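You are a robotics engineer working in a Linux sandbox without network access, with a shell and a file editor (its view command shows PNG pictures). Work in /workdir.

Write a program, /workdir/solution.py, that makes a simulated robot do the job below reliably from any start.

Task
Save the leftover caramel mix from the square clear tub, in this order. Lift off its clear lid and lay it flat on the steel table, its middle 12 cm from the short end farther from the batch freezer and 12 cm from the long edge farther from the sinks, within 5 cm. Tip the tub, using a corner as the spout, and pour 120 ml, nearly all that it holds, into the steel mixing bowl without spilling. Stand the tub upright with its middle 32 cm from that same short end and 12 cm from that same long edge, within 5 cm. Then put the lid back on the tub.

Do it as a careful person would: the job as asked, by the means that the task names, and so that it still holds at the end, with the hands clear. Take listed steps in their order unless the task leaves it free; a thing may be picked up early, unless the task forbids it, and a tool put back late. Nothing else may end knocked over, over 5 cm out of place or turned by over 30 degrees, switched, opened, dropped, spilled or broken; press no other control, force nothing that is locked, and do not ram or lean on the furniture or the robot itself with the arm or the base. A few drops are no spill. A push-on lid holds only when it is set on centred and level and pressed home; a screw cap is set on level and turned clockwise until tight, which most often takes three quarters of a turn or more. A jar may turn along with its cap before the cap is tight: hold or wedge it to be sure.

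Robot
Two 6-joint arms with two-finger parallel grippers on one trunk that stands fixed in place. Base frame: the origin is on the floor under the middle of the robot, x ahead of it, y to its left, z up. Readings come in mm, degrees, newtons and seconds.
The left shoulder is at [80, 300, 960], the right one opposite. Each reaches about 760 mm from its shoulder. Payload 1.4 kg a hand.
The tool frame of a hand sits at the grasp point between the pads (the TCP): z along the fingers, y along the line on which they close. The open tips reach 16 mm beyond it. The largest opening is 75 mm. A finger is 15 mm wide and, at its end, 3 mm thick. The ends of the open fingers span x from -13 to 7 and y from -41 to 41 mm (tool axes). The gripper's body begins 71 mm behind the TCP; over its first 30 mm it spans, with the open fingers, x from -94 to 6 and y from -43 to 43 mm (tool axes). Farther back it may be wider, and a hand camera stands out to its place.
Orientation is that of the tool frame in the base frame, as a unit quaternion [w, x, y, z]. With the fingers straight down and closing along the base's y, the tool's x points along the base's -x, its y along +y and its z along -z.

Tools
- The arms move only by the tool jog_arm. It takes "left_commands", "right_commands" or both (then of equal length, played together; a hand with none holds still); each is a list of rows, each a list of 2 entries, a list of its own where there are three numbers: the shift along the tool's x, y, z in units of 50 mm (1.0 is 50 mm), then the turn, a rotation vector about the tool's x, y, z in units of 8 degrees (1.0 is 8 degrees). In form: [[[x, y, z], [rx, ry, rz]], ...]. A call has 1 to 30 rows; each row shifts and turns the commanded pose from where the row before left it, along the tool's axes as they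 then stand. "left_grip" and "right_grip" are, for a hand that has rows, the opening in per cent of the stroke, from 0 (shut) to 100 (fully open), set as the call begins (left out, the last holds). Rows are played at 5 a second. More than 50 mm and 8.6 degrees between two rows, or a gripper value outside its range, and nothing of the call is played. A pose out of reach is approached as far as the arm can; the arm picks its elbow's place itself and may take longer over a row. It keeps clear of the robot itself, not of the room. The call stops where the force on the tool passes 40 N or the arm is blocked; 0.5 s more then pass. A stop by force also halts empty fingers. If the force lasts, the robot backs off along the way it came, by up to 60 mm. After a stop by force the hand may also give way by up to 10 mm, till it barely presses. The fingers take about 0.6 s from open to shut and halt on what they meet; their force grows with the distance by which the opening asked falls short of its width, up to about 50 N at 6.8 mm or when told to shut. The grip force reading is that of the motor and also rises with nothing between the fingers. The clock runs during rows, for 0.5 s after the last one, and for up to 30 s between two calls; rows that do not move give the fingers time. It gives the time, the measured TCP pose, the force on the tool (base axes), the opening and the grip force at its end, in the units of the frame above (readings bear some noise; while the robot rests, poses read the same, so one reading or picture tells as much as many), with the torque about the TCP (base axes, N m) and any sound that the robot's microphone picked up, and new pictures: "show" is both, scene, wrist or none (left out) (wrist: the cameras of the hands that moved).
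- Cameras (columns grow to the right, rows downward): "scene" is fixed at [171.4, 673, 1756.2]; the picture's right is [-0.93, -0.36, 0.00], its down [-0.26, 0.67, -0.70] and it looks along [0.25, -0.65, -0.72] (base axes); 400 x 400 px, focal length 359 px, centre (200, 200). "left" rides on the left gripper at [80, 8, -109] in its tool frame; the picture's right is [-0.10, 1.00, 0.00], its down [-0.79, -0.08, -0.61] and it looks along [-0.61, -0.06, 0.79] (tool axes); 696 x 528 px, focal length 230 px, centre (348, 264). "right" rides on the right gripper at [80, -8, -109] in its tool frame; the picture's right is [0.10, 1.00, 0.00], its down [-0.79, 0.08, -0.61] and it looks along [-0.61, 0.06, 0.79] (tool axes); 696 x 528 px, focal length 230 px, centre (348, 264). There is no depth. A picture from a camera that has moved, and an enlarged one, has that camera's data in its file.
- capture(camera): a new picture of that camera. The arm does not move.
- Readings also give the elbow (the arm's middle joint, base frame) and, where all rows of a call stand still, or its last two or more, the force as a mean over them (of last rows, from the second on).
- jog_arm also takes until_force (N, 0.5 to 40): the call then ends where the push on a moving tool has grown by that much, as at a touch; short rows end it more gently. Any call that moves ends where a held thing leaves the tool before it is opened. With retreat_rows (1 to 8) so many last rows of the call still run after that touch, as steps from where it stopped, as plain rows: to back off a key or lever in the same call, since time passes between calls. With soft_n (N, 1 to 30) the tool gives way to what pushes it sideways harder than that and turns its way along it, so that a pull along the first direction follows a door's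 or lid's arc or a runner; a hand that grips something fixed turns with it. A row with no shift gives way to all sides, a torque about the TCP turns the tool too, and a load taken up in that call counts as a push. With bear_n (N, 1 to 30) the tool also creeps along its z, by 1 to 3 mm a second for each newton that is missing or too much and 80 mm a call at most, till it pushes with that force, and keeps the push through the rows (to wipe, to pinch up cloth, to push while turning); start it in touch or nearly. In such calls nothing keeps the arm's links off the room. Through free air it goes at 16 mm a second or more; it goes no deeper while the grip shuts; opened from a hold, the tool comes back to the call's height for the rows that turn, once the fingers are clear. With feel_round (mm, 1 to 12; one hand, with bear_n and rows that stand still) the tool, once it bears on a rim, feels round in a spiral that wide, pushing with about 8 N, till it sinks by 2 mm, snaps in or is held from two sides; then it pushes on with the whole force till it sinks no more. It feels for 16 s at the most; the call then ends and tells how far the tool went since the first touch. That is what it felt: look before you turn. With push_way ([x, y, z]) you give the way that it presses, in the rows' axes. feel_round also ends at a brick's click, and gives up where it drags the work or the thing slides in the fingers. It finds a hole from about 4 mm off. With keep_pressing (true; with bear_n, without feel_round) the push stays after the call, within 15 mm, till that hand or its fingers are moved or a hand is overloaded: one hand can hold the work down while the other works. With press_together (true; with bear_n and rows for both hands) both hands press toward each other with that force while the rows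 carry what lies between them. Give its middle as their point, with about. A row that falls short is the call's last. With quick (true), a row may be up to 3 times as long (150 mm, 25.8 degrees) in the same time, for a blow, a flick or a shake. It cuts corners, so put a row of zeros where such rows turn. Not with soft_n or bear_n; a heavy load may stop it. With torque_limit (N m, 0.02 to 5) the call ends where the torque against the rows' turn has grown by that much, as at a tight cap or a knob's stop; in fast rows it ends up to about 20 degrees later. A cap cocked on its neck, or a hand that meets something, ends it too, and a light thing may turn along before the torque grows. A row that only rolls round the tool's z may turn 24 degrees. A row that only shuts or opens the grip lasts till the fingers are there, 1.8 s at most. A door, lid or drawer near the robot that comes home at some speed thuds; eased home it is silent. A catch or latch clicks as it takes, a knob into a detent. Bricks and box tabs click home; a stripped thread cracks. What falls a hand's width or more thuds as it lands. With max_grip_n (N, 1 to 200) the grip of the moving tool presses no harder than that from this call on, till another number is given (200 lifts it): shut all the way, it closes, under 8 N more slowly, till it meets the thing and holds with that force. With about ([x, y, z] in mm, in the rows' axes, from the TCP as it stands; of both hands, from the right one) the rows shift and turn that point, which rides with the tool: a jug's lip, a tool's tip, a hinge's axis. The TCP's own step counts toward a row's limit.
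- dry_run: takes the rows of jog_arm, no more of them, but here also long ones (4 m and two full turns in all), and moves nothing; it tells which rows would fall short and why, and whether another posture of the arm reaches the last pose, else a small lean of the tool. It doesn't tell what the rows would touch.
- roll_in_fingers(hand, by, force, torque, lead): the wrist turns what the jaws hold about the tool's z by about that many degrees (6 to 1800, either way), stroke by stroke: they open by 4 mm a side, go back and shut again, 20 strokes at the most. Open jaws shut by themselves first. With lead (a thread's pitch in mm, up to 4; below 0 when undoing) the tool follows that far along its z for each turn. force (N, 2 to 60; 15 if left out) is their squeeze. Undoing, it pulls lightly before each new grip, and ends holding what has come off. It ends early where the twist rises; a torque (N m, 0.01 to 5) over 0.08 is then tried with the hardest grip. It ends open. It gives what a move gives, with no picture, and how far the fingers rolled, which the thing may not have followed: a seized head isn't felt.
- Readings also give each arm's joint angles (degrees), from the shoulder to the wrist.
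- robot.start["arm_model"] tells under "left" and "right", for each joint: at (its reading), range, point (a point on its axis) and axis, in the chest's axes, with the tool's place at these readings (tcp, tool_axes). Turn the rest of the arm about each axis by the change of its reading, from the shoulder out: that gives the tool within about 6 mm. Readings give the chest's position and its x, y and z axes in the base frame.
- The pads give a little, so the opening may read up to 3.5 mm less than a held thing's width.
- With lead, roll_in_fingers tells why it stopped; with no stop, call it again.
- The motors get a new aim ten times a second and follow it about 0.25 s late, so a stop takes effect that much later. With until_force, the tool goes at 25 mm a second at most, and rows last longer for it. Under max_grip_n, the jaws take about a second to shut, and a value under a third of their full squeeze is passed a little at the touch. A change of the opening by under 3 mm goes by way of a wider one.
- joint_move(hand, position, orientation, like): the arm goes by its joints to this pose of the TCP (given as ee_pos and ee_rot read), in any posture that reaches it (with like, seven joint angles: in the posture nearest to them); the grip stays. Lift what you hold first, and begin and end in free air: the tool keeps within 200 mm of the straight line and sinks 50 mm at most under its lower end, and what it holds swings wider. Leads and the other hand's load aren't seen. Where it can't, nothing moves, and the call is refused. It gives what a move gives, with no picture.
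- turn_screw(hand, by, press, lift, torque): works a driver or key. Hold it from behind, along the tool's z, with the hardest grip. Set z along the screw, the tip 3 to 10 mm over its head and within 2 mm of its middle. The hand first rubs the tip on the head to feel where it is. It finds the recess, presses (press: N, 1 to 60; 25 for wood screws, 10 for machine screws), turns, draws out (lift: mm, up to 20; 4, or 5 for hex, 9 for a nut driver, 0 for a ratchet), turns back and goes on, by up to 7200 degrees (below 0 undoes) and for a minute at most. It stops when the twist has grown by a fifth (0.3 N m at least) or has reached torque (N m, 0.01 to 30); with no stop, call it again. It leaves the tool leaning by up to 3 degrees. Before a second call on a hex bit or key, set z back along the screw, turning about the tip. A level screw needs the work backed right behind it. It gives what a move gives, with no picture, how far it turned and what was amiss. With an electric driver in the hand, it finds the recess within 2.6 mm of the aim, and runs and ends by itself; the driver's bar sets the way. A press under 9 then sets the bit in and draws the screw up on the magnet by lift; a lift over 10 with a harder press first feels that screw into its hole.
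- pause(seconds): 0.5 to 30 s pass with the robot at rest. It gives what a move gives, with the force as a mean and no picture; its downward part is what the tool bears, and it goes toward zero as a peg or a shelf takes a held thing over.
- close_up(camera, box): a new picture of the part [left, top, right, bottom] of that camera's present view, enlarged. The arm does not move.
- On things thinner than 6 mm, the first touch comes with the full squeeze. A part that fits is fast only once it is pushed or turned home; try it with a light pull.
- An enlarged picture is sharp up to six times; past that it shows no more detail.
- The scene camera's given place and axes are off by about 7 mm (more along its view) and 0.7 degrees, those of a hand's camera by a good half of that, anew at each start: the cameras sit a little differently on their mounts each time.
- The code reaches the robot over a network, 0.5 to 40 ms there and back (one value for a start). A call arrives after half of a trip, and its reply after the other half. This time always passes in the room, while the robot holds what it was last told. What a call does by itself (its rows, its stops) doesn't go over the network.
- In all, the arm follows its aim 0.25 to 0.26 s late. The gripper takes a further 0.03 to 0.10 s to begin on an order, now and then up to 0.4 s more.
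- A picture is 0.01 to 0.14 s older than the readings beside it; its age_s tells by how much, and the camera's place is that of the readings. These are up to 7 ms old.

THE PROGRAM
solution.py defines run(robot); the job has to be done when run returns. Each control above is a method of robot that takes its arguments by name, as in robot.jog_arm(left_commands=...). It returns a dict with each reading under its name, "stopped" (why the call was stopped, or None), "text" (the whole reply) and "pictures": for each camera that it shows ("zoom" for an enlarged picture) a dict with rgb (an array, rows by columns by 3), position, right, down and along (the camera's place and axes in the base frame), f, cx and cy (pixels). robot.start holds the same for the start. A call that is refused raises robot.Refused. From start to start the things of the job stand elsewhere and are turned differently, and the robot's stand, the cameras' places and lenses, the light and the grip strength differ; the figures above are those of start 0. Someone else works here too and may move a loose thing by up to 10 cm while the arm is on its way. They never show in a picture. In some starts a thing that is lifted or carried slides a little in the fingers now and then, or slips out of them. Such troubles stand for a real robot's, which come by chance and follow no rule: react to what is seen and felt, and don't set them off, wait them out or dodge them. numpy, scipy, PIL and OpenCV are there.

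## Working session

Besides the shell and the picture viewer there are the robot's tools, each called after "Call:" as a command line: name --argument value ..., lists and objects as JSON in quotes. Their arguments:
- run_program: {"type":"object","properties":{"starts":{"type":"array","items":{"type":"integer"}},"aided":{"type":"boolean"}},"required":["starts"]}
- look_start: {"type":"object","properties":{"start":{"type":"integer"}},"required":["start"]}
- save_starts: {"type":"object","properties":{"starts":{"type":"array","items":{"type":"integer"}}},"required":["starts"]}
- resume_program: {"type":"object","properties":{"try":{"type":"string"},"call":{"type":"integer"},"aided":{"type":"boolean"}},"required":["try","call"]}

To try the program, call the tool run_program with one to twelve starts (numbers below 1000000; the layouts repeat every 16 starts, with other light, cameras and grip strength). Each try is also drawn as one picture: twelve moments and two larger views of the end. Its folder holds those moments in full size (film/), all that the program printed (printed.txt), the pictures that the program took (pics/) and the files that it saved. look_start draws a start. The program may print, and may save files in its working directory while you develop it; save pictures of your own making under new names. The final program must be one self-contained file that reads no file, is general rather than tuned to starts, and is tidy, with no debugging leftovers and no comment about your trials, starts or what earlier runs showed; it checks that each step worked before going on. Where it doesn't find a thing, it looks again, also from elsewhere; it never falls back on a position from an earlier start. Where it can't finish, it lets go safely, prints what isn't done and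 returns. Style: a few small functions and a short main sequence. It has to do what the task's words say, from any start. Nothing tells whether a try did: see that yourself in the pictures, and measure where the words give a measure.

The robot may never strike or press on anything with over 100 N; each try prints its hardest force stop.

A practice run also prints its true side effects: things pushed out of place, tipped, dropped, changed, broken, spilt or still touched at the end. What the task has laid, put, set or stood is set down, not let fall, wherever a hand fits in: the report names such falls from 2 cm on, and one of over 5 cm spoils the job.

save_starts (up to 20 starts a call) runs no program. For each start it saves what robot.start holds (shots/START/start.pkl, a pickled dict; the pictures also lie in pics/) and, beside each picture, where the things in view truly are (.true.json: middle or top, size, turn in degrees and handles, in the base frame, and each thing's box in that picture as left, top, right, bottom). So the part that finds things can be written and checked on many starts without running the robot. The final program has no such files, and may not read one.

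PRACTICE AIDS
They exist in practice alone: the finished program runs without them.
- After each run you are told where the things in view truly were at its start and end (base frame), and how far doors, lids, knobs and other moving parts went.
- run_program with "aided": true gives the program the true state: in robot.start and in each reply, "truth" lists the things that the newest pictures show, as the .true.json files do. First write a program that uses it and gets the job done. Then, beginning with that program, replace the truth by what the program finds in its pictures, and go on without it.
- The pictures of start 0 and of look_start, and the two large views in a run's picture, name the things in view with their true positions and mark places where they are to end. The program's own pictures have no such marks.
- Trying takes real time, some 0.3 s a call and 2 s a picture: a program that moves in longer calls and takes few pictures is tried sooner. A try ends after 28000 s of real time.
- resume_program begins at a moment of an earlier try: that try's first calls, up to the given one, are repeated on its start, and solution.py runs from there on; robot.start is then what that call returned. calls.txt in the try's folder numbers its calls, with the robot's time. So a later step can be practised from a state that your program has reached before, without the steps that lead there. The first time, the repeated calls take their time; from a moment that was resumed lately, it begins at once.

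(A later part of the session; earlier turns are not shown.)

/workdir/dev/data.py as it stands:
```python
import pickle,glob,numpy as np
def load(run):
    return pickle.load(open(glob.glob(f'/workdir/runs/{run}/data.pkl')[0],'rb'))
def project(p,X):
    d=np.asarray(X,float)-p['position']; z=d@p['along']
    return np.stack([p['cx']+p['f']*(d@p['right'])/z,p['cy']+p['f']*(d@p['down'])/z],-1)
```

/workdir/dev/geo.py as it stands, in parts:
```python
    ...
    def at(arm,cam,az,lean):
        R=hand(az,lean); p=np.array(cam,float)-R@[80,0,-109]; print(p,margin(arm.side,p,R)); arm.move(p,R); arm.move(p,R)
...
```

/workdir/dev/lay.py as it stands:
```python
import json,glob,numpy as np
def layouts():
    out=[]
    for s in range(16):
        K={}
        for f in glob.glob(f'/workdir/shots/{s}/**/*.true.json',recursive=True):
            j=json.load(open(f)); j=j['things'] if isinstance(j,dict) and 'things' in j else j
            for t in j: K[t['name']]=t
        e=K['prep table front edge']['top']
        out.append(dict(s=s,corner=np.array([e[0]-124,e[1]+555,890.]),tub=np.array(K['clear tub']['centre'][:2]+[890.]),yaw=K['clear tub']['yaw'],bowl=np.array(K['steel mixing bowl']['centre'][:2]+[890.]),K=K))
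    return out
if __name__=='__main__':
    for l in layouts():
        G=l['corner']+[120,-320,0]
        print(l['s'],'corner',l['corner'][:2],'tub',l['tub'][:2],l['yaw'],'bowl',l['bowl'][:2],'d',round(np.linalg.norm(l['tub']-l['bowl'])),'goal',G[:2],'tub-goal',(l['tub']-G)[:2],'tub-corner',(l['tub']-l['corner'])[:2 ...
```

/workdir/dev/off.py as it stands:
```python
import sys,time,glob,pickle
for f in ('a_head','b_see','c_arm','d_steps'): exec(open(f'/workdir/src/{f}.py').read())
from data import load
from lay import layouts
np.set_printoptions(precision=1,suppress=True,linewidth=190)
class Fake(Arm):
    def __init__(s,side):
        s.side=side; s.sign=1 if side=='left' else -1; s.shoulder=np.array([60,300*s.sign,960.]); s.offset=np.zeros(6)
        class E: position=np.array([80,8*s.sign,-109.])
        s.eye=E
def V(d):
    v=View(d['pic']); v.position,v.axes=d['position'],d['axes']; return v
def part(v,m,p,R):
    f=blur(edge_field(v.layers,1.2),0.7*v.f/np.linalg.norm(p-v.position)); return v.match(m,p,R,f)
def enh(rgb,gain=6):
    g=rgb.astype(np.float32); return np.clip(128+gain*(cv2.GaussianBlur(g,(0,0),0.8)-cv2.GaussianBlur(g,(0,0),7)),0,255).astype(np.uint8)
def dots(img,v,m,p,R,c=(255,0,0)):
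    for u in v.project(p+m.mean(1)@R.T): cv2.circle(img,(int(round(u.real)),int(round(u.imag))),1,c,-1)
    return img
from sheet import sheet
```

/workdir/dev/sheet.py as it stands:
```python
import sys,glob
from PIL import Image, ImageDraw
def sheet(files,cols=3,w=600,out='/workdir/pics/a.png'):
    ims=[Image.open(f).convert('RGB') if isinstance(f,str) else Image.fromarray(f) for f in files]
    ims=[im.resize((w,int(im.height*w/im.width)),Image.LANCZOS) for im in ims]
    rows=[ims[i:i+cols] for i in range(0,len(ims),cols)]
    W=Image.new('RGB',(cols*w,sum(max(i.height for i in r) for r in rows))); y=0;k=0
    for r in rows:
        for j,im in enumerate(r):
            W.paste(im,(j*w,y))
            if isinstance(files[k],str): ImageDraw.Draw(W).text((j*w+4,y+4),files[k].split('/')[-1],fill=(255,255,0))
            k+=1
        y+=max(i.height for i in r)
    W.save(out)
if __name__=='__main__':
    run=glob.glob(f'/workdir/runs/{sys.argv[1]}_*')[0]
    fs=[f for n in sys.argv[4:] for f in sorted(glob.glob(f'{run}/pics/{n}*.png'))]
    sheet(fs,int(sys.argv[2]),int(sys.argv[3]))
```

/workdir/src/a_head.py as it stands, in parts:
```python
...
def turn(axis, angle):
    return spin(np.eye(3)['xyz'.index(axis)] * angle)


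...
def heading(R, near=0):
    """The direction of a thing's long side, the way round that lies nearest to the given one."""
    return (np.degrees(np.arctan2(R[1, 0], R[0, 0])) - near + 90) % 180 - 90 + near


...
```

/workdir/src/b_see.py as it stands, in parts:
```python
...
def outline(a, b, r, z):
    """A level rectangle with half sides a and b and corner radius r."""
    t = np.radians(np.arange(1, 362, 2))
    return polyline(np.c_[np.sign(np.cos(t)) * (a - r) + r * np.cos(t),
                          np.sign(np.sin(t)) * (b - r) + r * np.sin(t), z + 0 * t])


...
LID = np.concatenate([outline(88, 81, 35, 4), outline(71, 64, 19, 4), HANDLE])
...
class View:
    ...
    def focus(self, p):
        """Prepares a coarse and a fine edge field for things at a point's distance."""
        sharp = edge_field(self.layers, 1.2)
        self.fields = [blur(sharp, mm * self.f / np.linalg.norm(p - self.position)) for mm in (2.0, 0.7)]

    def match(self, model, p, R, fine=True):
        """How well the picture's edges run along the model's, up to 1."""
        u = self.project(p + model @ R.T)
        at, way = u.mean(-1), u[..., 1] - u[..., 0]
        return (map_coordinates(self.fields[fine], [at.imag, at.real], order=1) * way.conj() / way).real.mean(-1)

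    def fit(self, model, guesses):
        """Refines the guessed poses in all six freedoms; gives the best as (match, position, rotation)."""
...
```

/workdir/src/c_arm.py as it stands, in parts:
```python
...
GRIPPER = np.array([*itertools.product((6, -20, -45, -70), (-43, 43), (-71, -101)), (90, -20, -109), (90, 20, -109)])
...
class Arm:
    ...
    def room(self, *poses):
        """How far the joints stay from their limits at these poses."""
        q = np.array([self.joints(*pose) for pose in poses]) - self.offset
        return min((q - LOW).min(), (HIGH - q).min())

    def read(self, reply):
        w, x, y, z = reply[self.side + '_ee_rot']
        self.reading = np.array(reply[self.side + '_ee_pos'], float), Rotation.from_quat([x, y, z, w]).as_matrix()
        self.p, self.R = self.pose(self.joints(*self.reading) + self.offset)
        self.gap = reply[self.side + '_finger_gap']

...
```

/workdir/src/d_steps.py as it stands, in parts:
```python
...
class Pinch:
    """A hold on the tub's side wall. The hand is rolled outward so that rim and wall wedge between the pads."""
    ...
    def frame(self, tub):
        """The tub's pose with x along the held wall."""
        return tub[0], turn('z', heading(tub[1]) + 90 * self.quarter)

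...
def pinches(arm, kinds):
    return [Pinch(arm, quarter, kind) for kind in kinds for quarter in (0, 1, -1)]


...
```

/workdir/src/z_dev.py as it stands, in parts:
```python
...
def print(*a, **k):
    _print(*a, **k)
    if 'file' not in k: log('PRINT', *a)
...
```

View /workdir/pics/a.png

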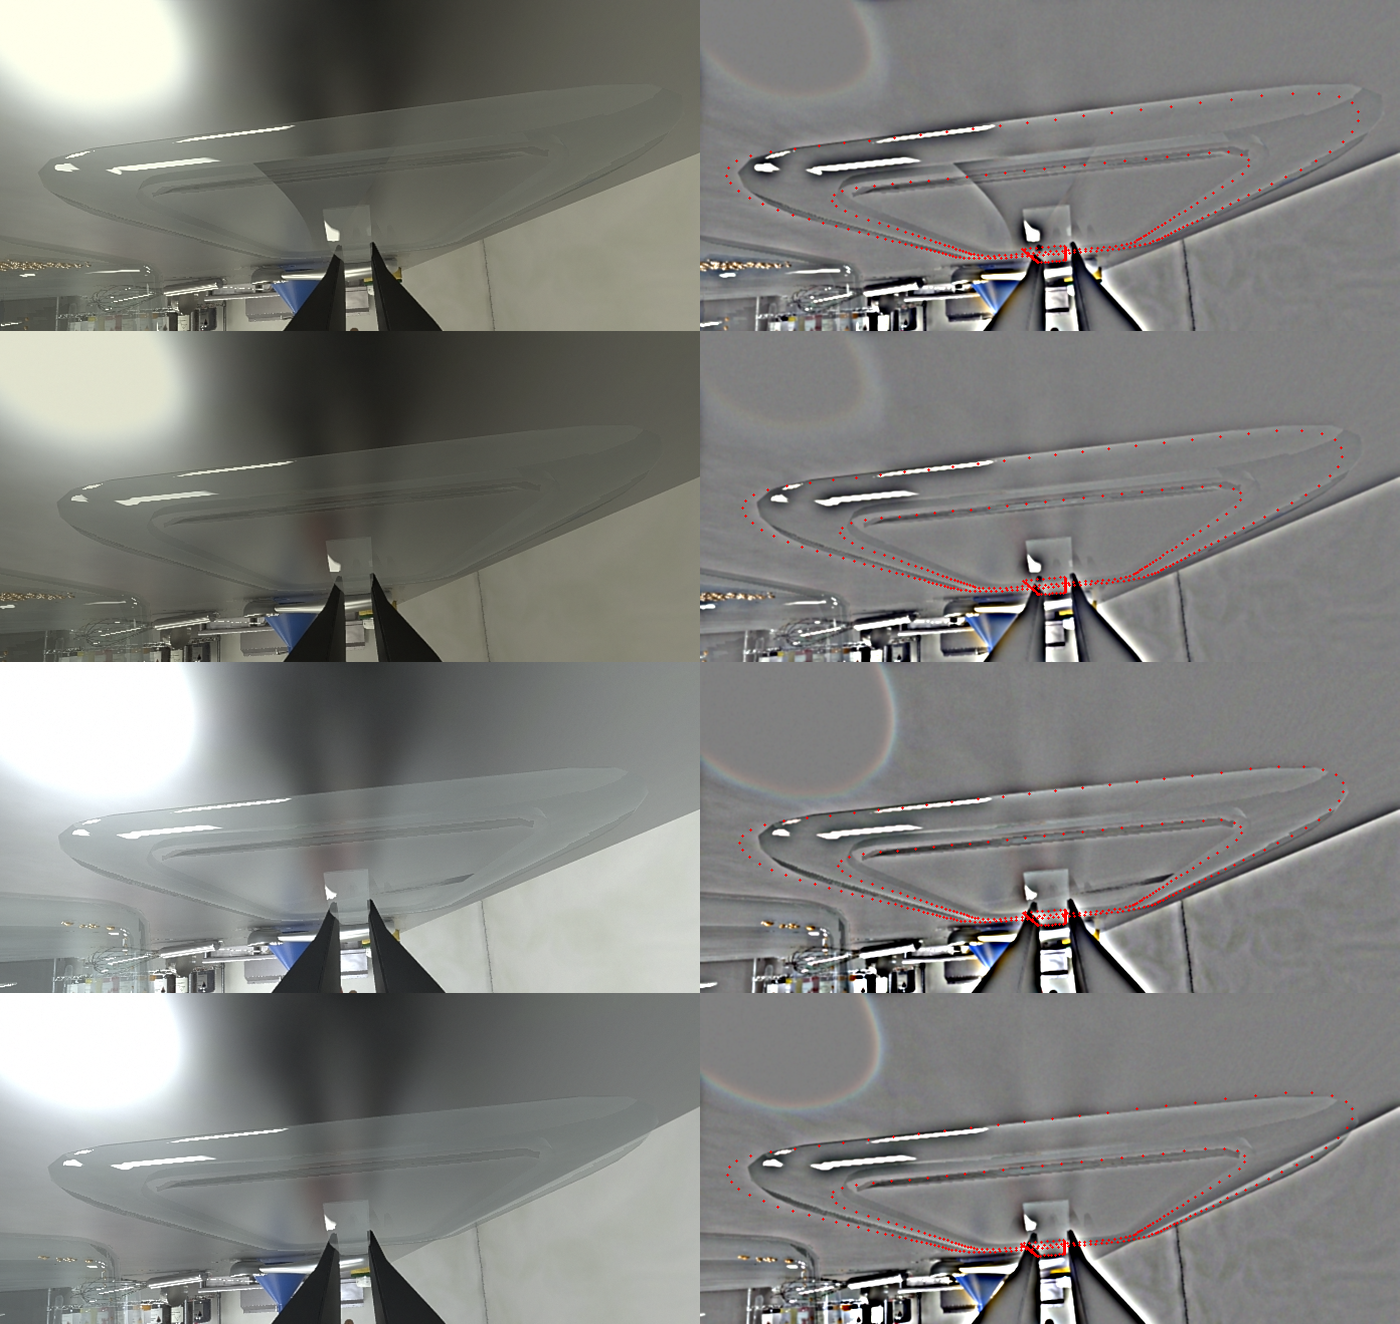

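```bash
cd /workdir/dev; cat > t24.py <<'E'
exec(open('off.py').read())
NEAR=LID[LID[...,0].max(1)<-40]
OUT=outline(88,81,35,4); OUT=OUT[OUT[...,0].max(1)<-20]
ims=[]
for r in ('019_start0','019_start12','019_start4','019_start8'):
    for k,d in enumerate(load(r)):
        if d['who']=='probe' and d['name']=='LID' and d['where'][-1]=='grasp':
            v=V(d); _,p,R=d['result']; R=turn('z',heading(R,-25)); t=d['truth']['pan lid']; out=[]
            for m in (NEAR,OUT):
                S=np.mgrid[-40:41:2,-12:13:2,-10:11:1].reshape(3,-1).T@R.T; v.focus(p); t0=time.time()
                M=v.match(m,(p+S)[:,None,None],R,False); i=M.argmax(); far=np.abs((S-S[i])@R[:,0])>9
                s,p1,R1=v.fit(m,[(p+S[i],R)])
                out.append(f'{R.T@S[i]} {M[i]:.2f}/{M[far].max():.2f} fit {s:.2f} {R.T@(p1-p)} y{heading(R1,heading(R))-heading(R):.1f}')
            print(r[-7:],k,int(p[2]),'prior-true',(p-t['centre'])[:2],'tcp-prior',(d['tcp']-p),'|',' | '.join(out))
E
python t24.py
```

```text
_start0 8 993 prior-true [ 2.1 -0.5] tcp-prior [ 2.3 -1.8 16.8] | [2. 2. 0.] 0.40/0.35 fit 0.59 [2.1 1.6 0. ] y0.2 | [2. 2. 0.] 0.43/0.42 fit 0.63 [ 2.2  1.8 -0.1] y0.7
_start0 58 893 prior-true [ 4.6 -3.7] tcp-prior [ 6.9  0.4 16.6] | [-4. 10.  3.] 0.31/0.26 fit 0.46 [-5.1 10.1  2.7] y2.3 | [22.  4. -1.] 0.37/0.35 fit 0.51 [22.2  4.3 -0.7] y-0.3
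_start0 66 893 prior-true [ 4.5 -3.4] tcp-prior [ 4.6  0.2 16.7] | [-0.  4. -1.] 0.33/0.26 fit 0.52 [0.5 3.1 1.3] y-0.0 | [-0.  4. -1.] 0.40/0.36 fit 0.64 [0.4 3.3 0.3] y-0.5
_start0 74 894 prior-true [ 5.1 -3.4] tcp-prior [ 6.  -1.  16.4] | [-2.  4.  0.] 0.33/0.26 fit 0.52 [-1.2  2.3  1.3] y1.3 | [-2.  4.  0.] 0.41/0.40 fit 0.62 [-1.2  2.6  0.1] y1.4
_start0 82 893 prior-true [56.5  9.5] tcp-prior [ 6.7  0.9 16.7] | [-8.  4.  2.] 0.15/0.15 fit 0.19 [-9.8  3.1  1.8] y-0.9 | [-10.   2.   3.] 0.25/0.24 fit 0.31 [-10.   2.   3.] y-0.0
_start0 91 893 prior-true [ 3.2 -3. ] tcp-prior [ 7.9 -0.5 16.9] | [-2.  8.  2.] 0.33/0.27 fit 0.48 [-2.4  7.7  2.3] y-0.0 | [-2.  8.  2.] 0.40/0.39 fit 0.64 [-2.5  7.9  2.6] y-0.1
_start0 99 893 prior-true [ 3.3 -3.7] tcp-prior [ 7.3 -0.4 17. ] | [-2.  8.  2.] 0.34/0.28 fit 0.50 [-2.2  7.1  1.8] y-0.2 | [-2.  6.  2.] 0.41/0.38 fit 0.65 [-1.9  6.6  2. ] y-0.0
start12 8 998 prior-true [-16.1  18. ] tcp-prior [-0.9 -3.1 16.6] | [ 6.  4. -2.] 0.44/0.40 fit 0.51 [ 5.3  3.8 -2.8] y-0.3 | [ 6.  4. -2.] 0.44/0.42 fit 0.56 [ 5.1  4.1 -2.7] y-0.2
start12 51 897 prior-true [-24.3  -1. ] tcp-prior [ 5.8 -0.1 16.7] | [ 4. -0. -3.] 0.36/0.31 fit 0.56 [ 3.1  0.2 -0.1] y-0.2 | [ 2.  2. -2.] 0.44/0.44 fit 0.68 [ 1.8  2.  -2.6] y0.0
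start12 61 896 prior-true [-24.3  -1.3] tcp-prior [ 7.  -0.  17.1] | [ 2.  2. -1.] 0.38/0.27 fit 0.55 [ 3.   0.7 -1. ] y-0.6 | [ 2.  2. -1.] 0.47/0.46 fit 0.68 [ 1.9  2.3 -2.7] y-0.3
_start4 8 993 prior-true [12.3 -3.3] tcp-prior [ 4.4 -1.8 20.8] | [32. -6. -3.] 0.54/0.52 fit 0.72 [32.1 -4.2 -2. ] y1.5 | [38. 10. -3.] 0.55/0.52 fit 0.69 [37.6 10.4 -5. ] y-0.1
_start8 8 988 prior-true [8.2 9.1] tcp-prior [ 4.  -5.6 23.5] | [-6. 12. -4.] 0.58/0.56 fit 0.78 [-6.7 10.6 -6.4] y-0.3 | [-10.   2.  -3.] 0.63/0.57 fit 0.87 [-11.2   0.8  -4.3] y-0.4
```

```bash
cd /workdir/dev; cat > t25.py <<'E'
exec(open('off.py').read())
a=Fake('right'); tub=(np.array([571.6,16.3,894.9]),turn('z',4.5)); 
for name,bowl in (('assumed',np.array([526.3,-255,886.6])),('true',np.array([512.6,-253,895]))):
  for c in pinches(a,Pinch.LIFTING)[::3]:
    fr=c.frame(tub); print(name,c.p.round(),c.at(fr,0,8)[0].round(),'room',round(c.room(fr,bowl),1))
    for out in (0,30):
        p,R=c.at(fr,0,out); P=p+GRIPPER@R.T-bowl; d=np.hypot(np.hypot(P[:,0],P[:,1])-130,P[:,2]-125); i=np.argsort(d)[:3]
        print('     ',out,[(GRIPPER[k].astype(int).tolist(),int(np.hypot(*P[k,:2])),int(P[k,2])) for k in i])
E
python t25.py; grep -n -i -B1 -A3 'gripper' /workdir/dev/geo.py | head -30; cd /workdir/dev; python - <<'E'
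from sheet import sheet
import glob, numpy as np
from PIL import Image
f=sorted(glob.glob('/workdir/runs/022_start9/pics/*scene.png')); print([x[-13:] for x in f])
sheet([np.array(Image.open(x).convert('RGB'))[100:280,110:290] for x in f[5:7]],2,700)
E
```

```text
assumed [  8. -61.  73.] [585. -47. 975.] room -1
      0 [([-20, -43, -101], 136, 131), ([-45, -43, -71], 141, 134), ([-20, -43, -71], 146, 115)]
      30 [([6, -43, -71], 140, 123), ([6, -43, -101], 133, 139), ([-20, -43, -71], 134, 142)]
assumed [  8. -61.  77.] [585. -48. 979.] room -1
      0 [([-20, -43, -101], 136, 126), ([-45, -43, -71], 138, 131), ([-20, -43, -71], 145, 112)]
      30 [([6, -43, -101], 134, 132), ([6, -43, -71], 140, 119), ([-20, -43, -71], 131, 139)]
assumed [  5. -61.  66.] [582. -47. 969.] room -1
      0 [([-20, -43, -101], 137, 137), ([6, -43, -101], 144, 119), ([-20, -43, -71], 147, 118)]
      30 [([6, -43, -71], 141, 128), ([6, -43, -101], 134, 147), ([-20, -43, -71], 137, 146)]
assumed [ 10. -63.  82.] [587. -49. 984.] room -1
      0 [([-20, -43, -101], 136, 123), ([-45, -43, -71], 135, 131), ([-45, -43, -101], 125, 143)]
      30 [([6, -43, -101], 134, 129), ([6, -43, -71], 139, 117), ([-20, -43, -71], 129, 138)]
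true [  8. -61.  73.] [585. -47. 975.] room -1
      0 [([-20, -43, -101], 134, 122), ([-45, -43, -71], 143, 125), ([-45, -43, -101], 128, 141)]
      30 [([6, -43, -101], 130, 130), ([-20, -43, -71], 134, 134), ([6, -43, -71], 139, 115)]
true [  8. -61.  77.] [585. -48. 979.] room -1
      0 [([-20, -43, -101], 133, 117), ([-45, -43, -71], 139, 123), ([-45, -43, -101], 125, 136)]
      30 [([6, -43, -101], 130, 124), ([-20, -43, -71], 131, 131), ([6, -43, -71], 138, 110)]
true [  5. -61.  66.] [582. -47. 969.] room -1
      0 [([-20, -43, -101], 136, 128), ([6, -43, -101], 141, 110), ([-45, -43, -71], 148, 127)]
      30 [([6, -43, -71], 140, 120), ([6, -43, -101], 131, 138), ([-20, -43, -71], 138, 138)]
true [ 10. -63.  82.] [587. -49. 984.] room -1
      0 [([-45, -43, -71], 136, 123), ([-20, -43, -101], 133, 115), ([-45, -43, -101], 123, 134)]
      30 [([6, -43, -101], 130, 120), ([-20, -43, -71], 129, 129), ([6, -43, -71], 138, 109)]
['000_scene.png', '040_scene.png', '055_scene.png', '082_scene.png', '085_scene.png', '107_scene.png', '130_scene.png', '174_scene.png', '200_scene.png', '216_scene.png', '218_scene.png', '220_scene.png']
```

View /workdir/pics/a.png

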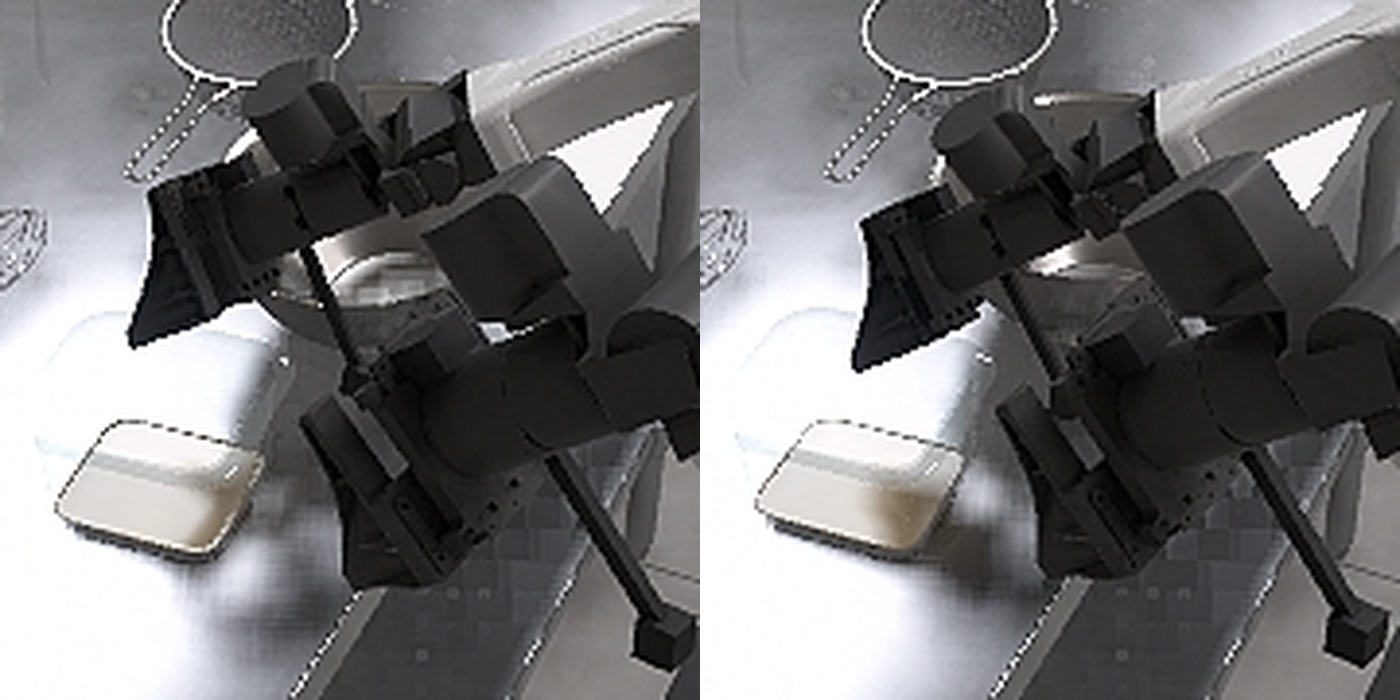

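```bash
cd /workdir/src && cat a_head.py b_see.py
```

```text
"""Takes the lid off the clear tub, pours the caramel into the bowl, stands the tub at its place and closes it.

Lengths are in mm and angles in degrees, in the base frame. A pose is a pair (position, rotation matrix);
a thing's position is the middle of its underside, and its x axis runs along its longer side.
"""
import itertools

import cv2
import numpy as np
from scipy.ndimage import map_coordinates, maximum_filter, median_filter
from scipy.optimize import minimize
from scipy.spatial.transform import Rotation

TABLE = 890.0                               # height of the table top
LID_PLACE = np.array([118, -120, 0])        # from the table's near left corner
TUB_PLACE = np.array([120, -320, 0])
SEAT = np.array([0, 0, 97])                 # the seated lid, from the tub
CARRY = TABLE + 163                         # height of the hand that carries the lid
TABLE_LEAN = 55                             # a hand that leans more has its camera on the table
FULL, REST = 130, 10                        # ml in the tub before and after pouring
UP = np.array([0, 0, 1.0])


class Trouble(Exception):
    """A step did not go as it should."""


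# ---------------------------------------------------------------- geometry

def spin(vector):
    return cv2.Rodrigues(np.radians(np.array(vector, float)))[0]


def turn(axis, angle):
    return spin(np.eye(3)['xyz'.index(axis)] * angle)


def rotvec(R):
    return Rotation.from_matrix(R).as_rotvec(degrees=True)


def heading(R, near=0):
    """The direction of a thing's long side, the way round that lies nearest to the given one."""
    return (np.degrees(np.arctan2(R[1, 0], R[0, 0])) - near + 90) % 180 - 90 + near


def apart(a, b):
    return np.hypot(*(a - b)[:2])


def away(p, other, distance, most=np.inf):
    """The level shift that takes a point at least that far from another."""
    return (p - other) * [1, 1, 0] / apart(p, other) * np.clip(distance - apart(p, other), 0, most)


def between(a, b, step, turn_step):
    """Evenly spaced poses from a to b, without a."""
    w = rotvec(a[1].T @ b[1])
    n = int(np.ceil(max(np.linalg.norm(b[0] - a[0]) / step, np.linalg.norm(w) / turn_step, 1e-6)))
    return [(a[0] + (b[0] - a[0]) * k / n, a[1] @ spin(w * k / n)) for k in range(1, n + 1)]


def hand(azimuth, lean):
    """Fingers leaning forward from straight down, closing across the azimuth."""
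    return turn('z', azimuth) @ turn('y', 180 - lean)


# ---------------------------------------------------------------- seeing

def polyline(points, step=5.0):
    """A line cut into equal pieces, as an array of [start, end] pairs."""
    points = np.array(points, float)
    run = np.r_[0, np.cumsum(np.linalg.norm(np.diff(points, axis=0), axis=1))]
    at = np.linspace(0, run[-1], int(run[-1] / step) + 1)
    cut = np.stack([np.interp(at, run, c) for c in points.T], 1)
    return np.stack([cut[:-1], cut[1:]], 1)


def outline(a, b, r, z):
    """A level rectangle with half sides a and b and corner radius r."""
    t = np.radians(np.arange(1, 362, 2))
    return polyline(np.c_[np.sign(np.cos(t)) * (a - r) + r * np.cos(t),
                          np.sign(np.sin(t)) * (b - r) + r * np.sin(t), z + 0 * t])


HANDLE = polyline([[-30, -9.3, 17], [30, -9.3, 17], [30, 9.3, 17], [-30, 9.3, 17], [-30, -9.3, 17]], 2.5)
LID = np.concatenate([outline(88, 81, 35, 4), outline(71, 64, 19, 4), HANDLE])
RIM = np.concatenate([outline(88, 81, 35, 99), outline(73.5, 66.5, 20, 99)])
CARAMEL = outline(66, 59, 21, 14)
FULL_TUB = np.concatenate([RIM, CARAMEL])
CLOSED_TUB = np.concatenate([LID + SEAT, CARAMEL])
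BODY = np.concatenate([outline(67, 60, 20, 6), outline(68.5, 61.5, 20, 11), outline(72.5, 65.5, 20, 80)])[:, 0]
BOWL = outline(129, 129, 129, 123)


def edge_field(layers, sigma):
    """Each pixel's edge direction as a doubled angle; faint edges count nearly as much as strong ones."""
    smooth = cv2.GaussianBlur(layers, (0, 0), sigma)
    along = cv2.Sobel(smooth, -1, 0, 1) - 1j * cv2.Sobel(smooth, -1, 1, 0)
    power = (np.abs(along) ** 2).sum(2)
    if np.isnan(power).all():
        return np.zeros(power.shape, np.complex64)
    noise = np.nanpercentile(power, 30) + 0.01
    return (np.nan_to_num((along ** 2).sum(2)) / (np.nan_to_num(power) + 12 * noise)).astype(np.complex64)


def blur(field, sigma):
    return cv2.GaussianBlur(field.real, (0, 0), sigma) + 1j * cv2.GaussianBlur(field.imag, (0, 0), sigma)


class View:
    """A picture and its camera. Pixels are complex numbers: column + row * 1j."""

    def __init__(self, picture):
        self.rgb = picture['rgb']
        self.position = np.array(picture['position'], float)
        self.axes = np.array([picture[k] for k in ('right', 'down', 'along')], float).T
        self.f, self.centre = picture['f'], complex(picture['cx'] - 0.5, picture['cy'] - 0.5)
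        self.fields = None
        self.layers = self.rgb.astype(np.float32) @ np.float32([[0.33, 0.15], [0.34, 0], [0.33, -0.15]])

    def carry(self, old, new):
        """Moves the camera as it would ride from the old pose to the new."""
        R = new[1] @ old[1].T
        self.position, self.axes = new[0] + R @ (self.position - old[0]), R @ self.axes
        return self

    def project(self, points):
        d = (points - self.position) @ self.axes
        return self.centre + self.f * (d[..., 0] + 1j * d[..., 1]) / np.maximum(d[..., 2], 1)

    def lines(self):
        """The straight lines in the picture: the normals of their planes of sight, and their lengths."""
        grey = cv2.cvtColor(self.rgb, cv2.COLOR_RGB2GRAY)
        ends = cv2.createLineSegmentDetector(cv2.LSD_REFINE_STD, 0.8, 0.6, 1.0).detect(grey)[0].reshape(-1, 2, 2)
        column, row = ends.mean(1).T
        gripper = (row > 225) & (abs(column - 348) < 215) & (map_coordinates(grey, [row, column], order=0) < 70)
        length = np.linalg.norm(ends[:, 0] - ends[:, 1], axis=1)
        u = (ends @ [1, 1j] - self.centre) / self.f
        rays = np.stack([u.real, u.imag, np.ones(u.shape)], -1) @ self.axes.T
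        normals = np.cross(rays[:, 0], rays[:, 1])
        keep = (length > 18) & ~gripper
        return (normals / np.linalg.norm(normals, axis=1, keepdims=True))[keep], length[keep]

    def edges_on_plane(self, xs, ys, z):
        """The edge field of the picture laid onto a level plane; rows run along y."""
        u = self.project(np.stack([*np.meshgrid(xs, ys), np.full((len(ys), len(xs)), z)], -1))
        pixels = self.f * (xs[1] - xs[0]) / np.linalg.norm([xs.mean(), ys.mean(), z] - self.position)
        smooth = cv2.GaussianBlur(self.layers, (0, 0), max(0.3, pixels / 2))
        flat = cv2.remap(smooth, np.float32(u.real), np.float32(u.imag), cv2.INTER_CUBIC, borderValue=(np.nan,) * 2)
        return edge_field(flat, 1.0)

    def search(self, model, near, reach):
        """The likeliest upright poses of a model within reach of a point."""
        n, pad, yaws = int(reach / 2), 70, np.arange(0, 180, 4)
        grid = np.arange(-2 * (n + pad), 2 * (n + pad) + 1.0)
        middles, ways = model.mean(1), (model[:, 1] - model[:, 0]) @ [1, 1j, 0]
        fields = {z: blur(self.edges_on_plane(near[0] + grid, near[1] + grid, near[2] + z), 2.0)[::2, ::2]
                  for z in set(middles[:, 2])}
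        votes = np.zeros((len(yaws), 2 * n + 1, 2 * n + 1), np.float32)
        for vote, twist in zip(votes, np.exp(1j * np.radians(yaws))):
            for at, way, z in zip(middles @ [1, 1j, 0] * twist / 2, ways * twist, middles[:, 2]):
                i, j = pad + round(at.imag), pad + round(at.real)
                vote += (fields[z][i:i + 2 * n + 1, j:j + 2 * n + 1] * np.complex64(way.conjugate() / way)).real
        peaks = np.argwhere(votes == maximum_filter(votes, (5, 5, 5), mode='wrap'))
        best = peaks[np.argsort(-votes[tuple(peaks.T)])[:6]]
        return [(near + [2 * (j - n), 2 * (i - n), 0], turn('z', yaws[k])) for k, i, j in best]

    def focus(self, p):
        """Prepares a coarse and a fine edge field for things at a point's distance."""
        sharp = edge_field(self.layers, 1.2)
        self.fields = [blur(sharp, mm * self.f / np.linalg.norm(p - self.position)) for mm in (2.0, 0.7)]

    def match(self, model, p, R, fine=True):
        """How well the picture's edges run along the model's, up to 1."""
        u = self.project(p + model @ R.T)
        at, way = u.mean(-1), u[..., 1] - u[..., 0]
        return (map_coordinates(self.fields[fine], [at.imag, at.real], order=1) * way.conj() / way).real.mean(-1)

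    def fit(self, model, guesses):
        """Refines the guessed poses in all six freedoms; gives the best as (match, position, rotation)."""
        self.focus(guesses[0][0])
        pivot, found = model.mean((0, 1)), []
        for p, R in guesses:
            def shifted(x):
                turned = spin(x[3:] / 2) @ R
                return p + x[:3] + (R - turned) @ pivot, turned

            def cost(x, fine):
                return np.sum((x[2:5] / [12, 5, 5]) ** 2) - 100 * self.match(model, *shifted(x), fine)

            x = np.zeros(6)
            for fine in (False, True):
                x = minimize(cost, x, (fine,), 'L-BFGS-B', options=dict(eps=0.05, maxiter=30, ftol=1e-4)).x
            found.append((self.match(model, *shifted(x)), *shifted(x)))
        return max(found, key=lambda f: f[0])

    def tub_offset(self, p, R):
        """How far from a pose the tub stands, judged by its outline below the rim, which no lid hides."""
        u = self.project(p + BODY @ R.T)
        hull = BODY[cv2.convexHull(np.float32(np.c_[u.real, u.imag]), returnPoints=False).ravel()]
        line = polyline(np.r_[hull, hull[:1]])
        shifts = np.mgrid[-105:106:1.5, -105:106:1.5, 0:1].reshape(3, -1).T
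        distances = np.linalg.norm(shifts, axis=1)
        self.focus(p)
        matches = self.match(line[line[..., 2].max(1) < 75], (p + shifts)[:, None, None], R)
        return distances[np.argmax(matches - np.minimum(distances, 15) / 150)]

    def caramel_area(self, point):
        """The area in square mm of the caramel-coloured patch at a point."""
        rgb = cv2.GaussianBlur(self.rgb, (0, 0), 1).astype(float)
        warmth = (rgb[..., 0] - rgb[..., 2]) / (rgb.sum(2) + 30)
        patches = cv2.connectedComponents(np.uint8(warmth > np.median(warmth) + 0.055), connectivity=4)[1]
        mm = np.linalg.norm(point - self.position) / self.f
        rows, columns = np.indices(patches.shape)
        near = patches[(np.abs(columns + 1j * rows - self.project(point)) * mm < 25) & (patches > 0)]
        return (patches == np.bincount(near).argmax()).sum() * mm ** 2 if len(near) else 0


def upright(model, p, R):
    """A fitted pose with its slight tilt taken out, about the model's top."""
    top = UP * model[..., 2].max()
    return p + R @ top - top, turn('z', heading(R))


def table_corner(views, tub):
    """The table's near left corner: going outward from the tub, the first long lines that two views share."""
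    def first_line(at, supports):
        sharp = [maximum_filter(s - np.maximum(median_filter(s, 41), 0), 9) for s in supports]
        shared = np.flatnonzero(np.sort(sharp, 0)[-2] > 0.35)
        if not len(shared):
            raise Trouble("the table's edges were not found")
        around = slice(shared[0], shared[0] + 12)
        return at[around][np.sum(supports, 0)[around].argmax()]

    xs, ys = tub[0] - np.arange(30, 450, 2.0), tub[1] + np.arange(-100, 330, 2.0)
    x = first_line(xs, [-v.edges_on_plane(xs[::-1], ys, tub[2]).real.mean(0)[::-1] for v in views])
    xs, ys = x + np.arange(20, 400, 2.0), tub[1] + np.arange(150, 750, 2.0)
    y = first_line(ys, [v.edges_on_plane(xs, ys, tub[2]).real.mean(1) for v in views])
    return np.array([x, y, tub[2]])
```

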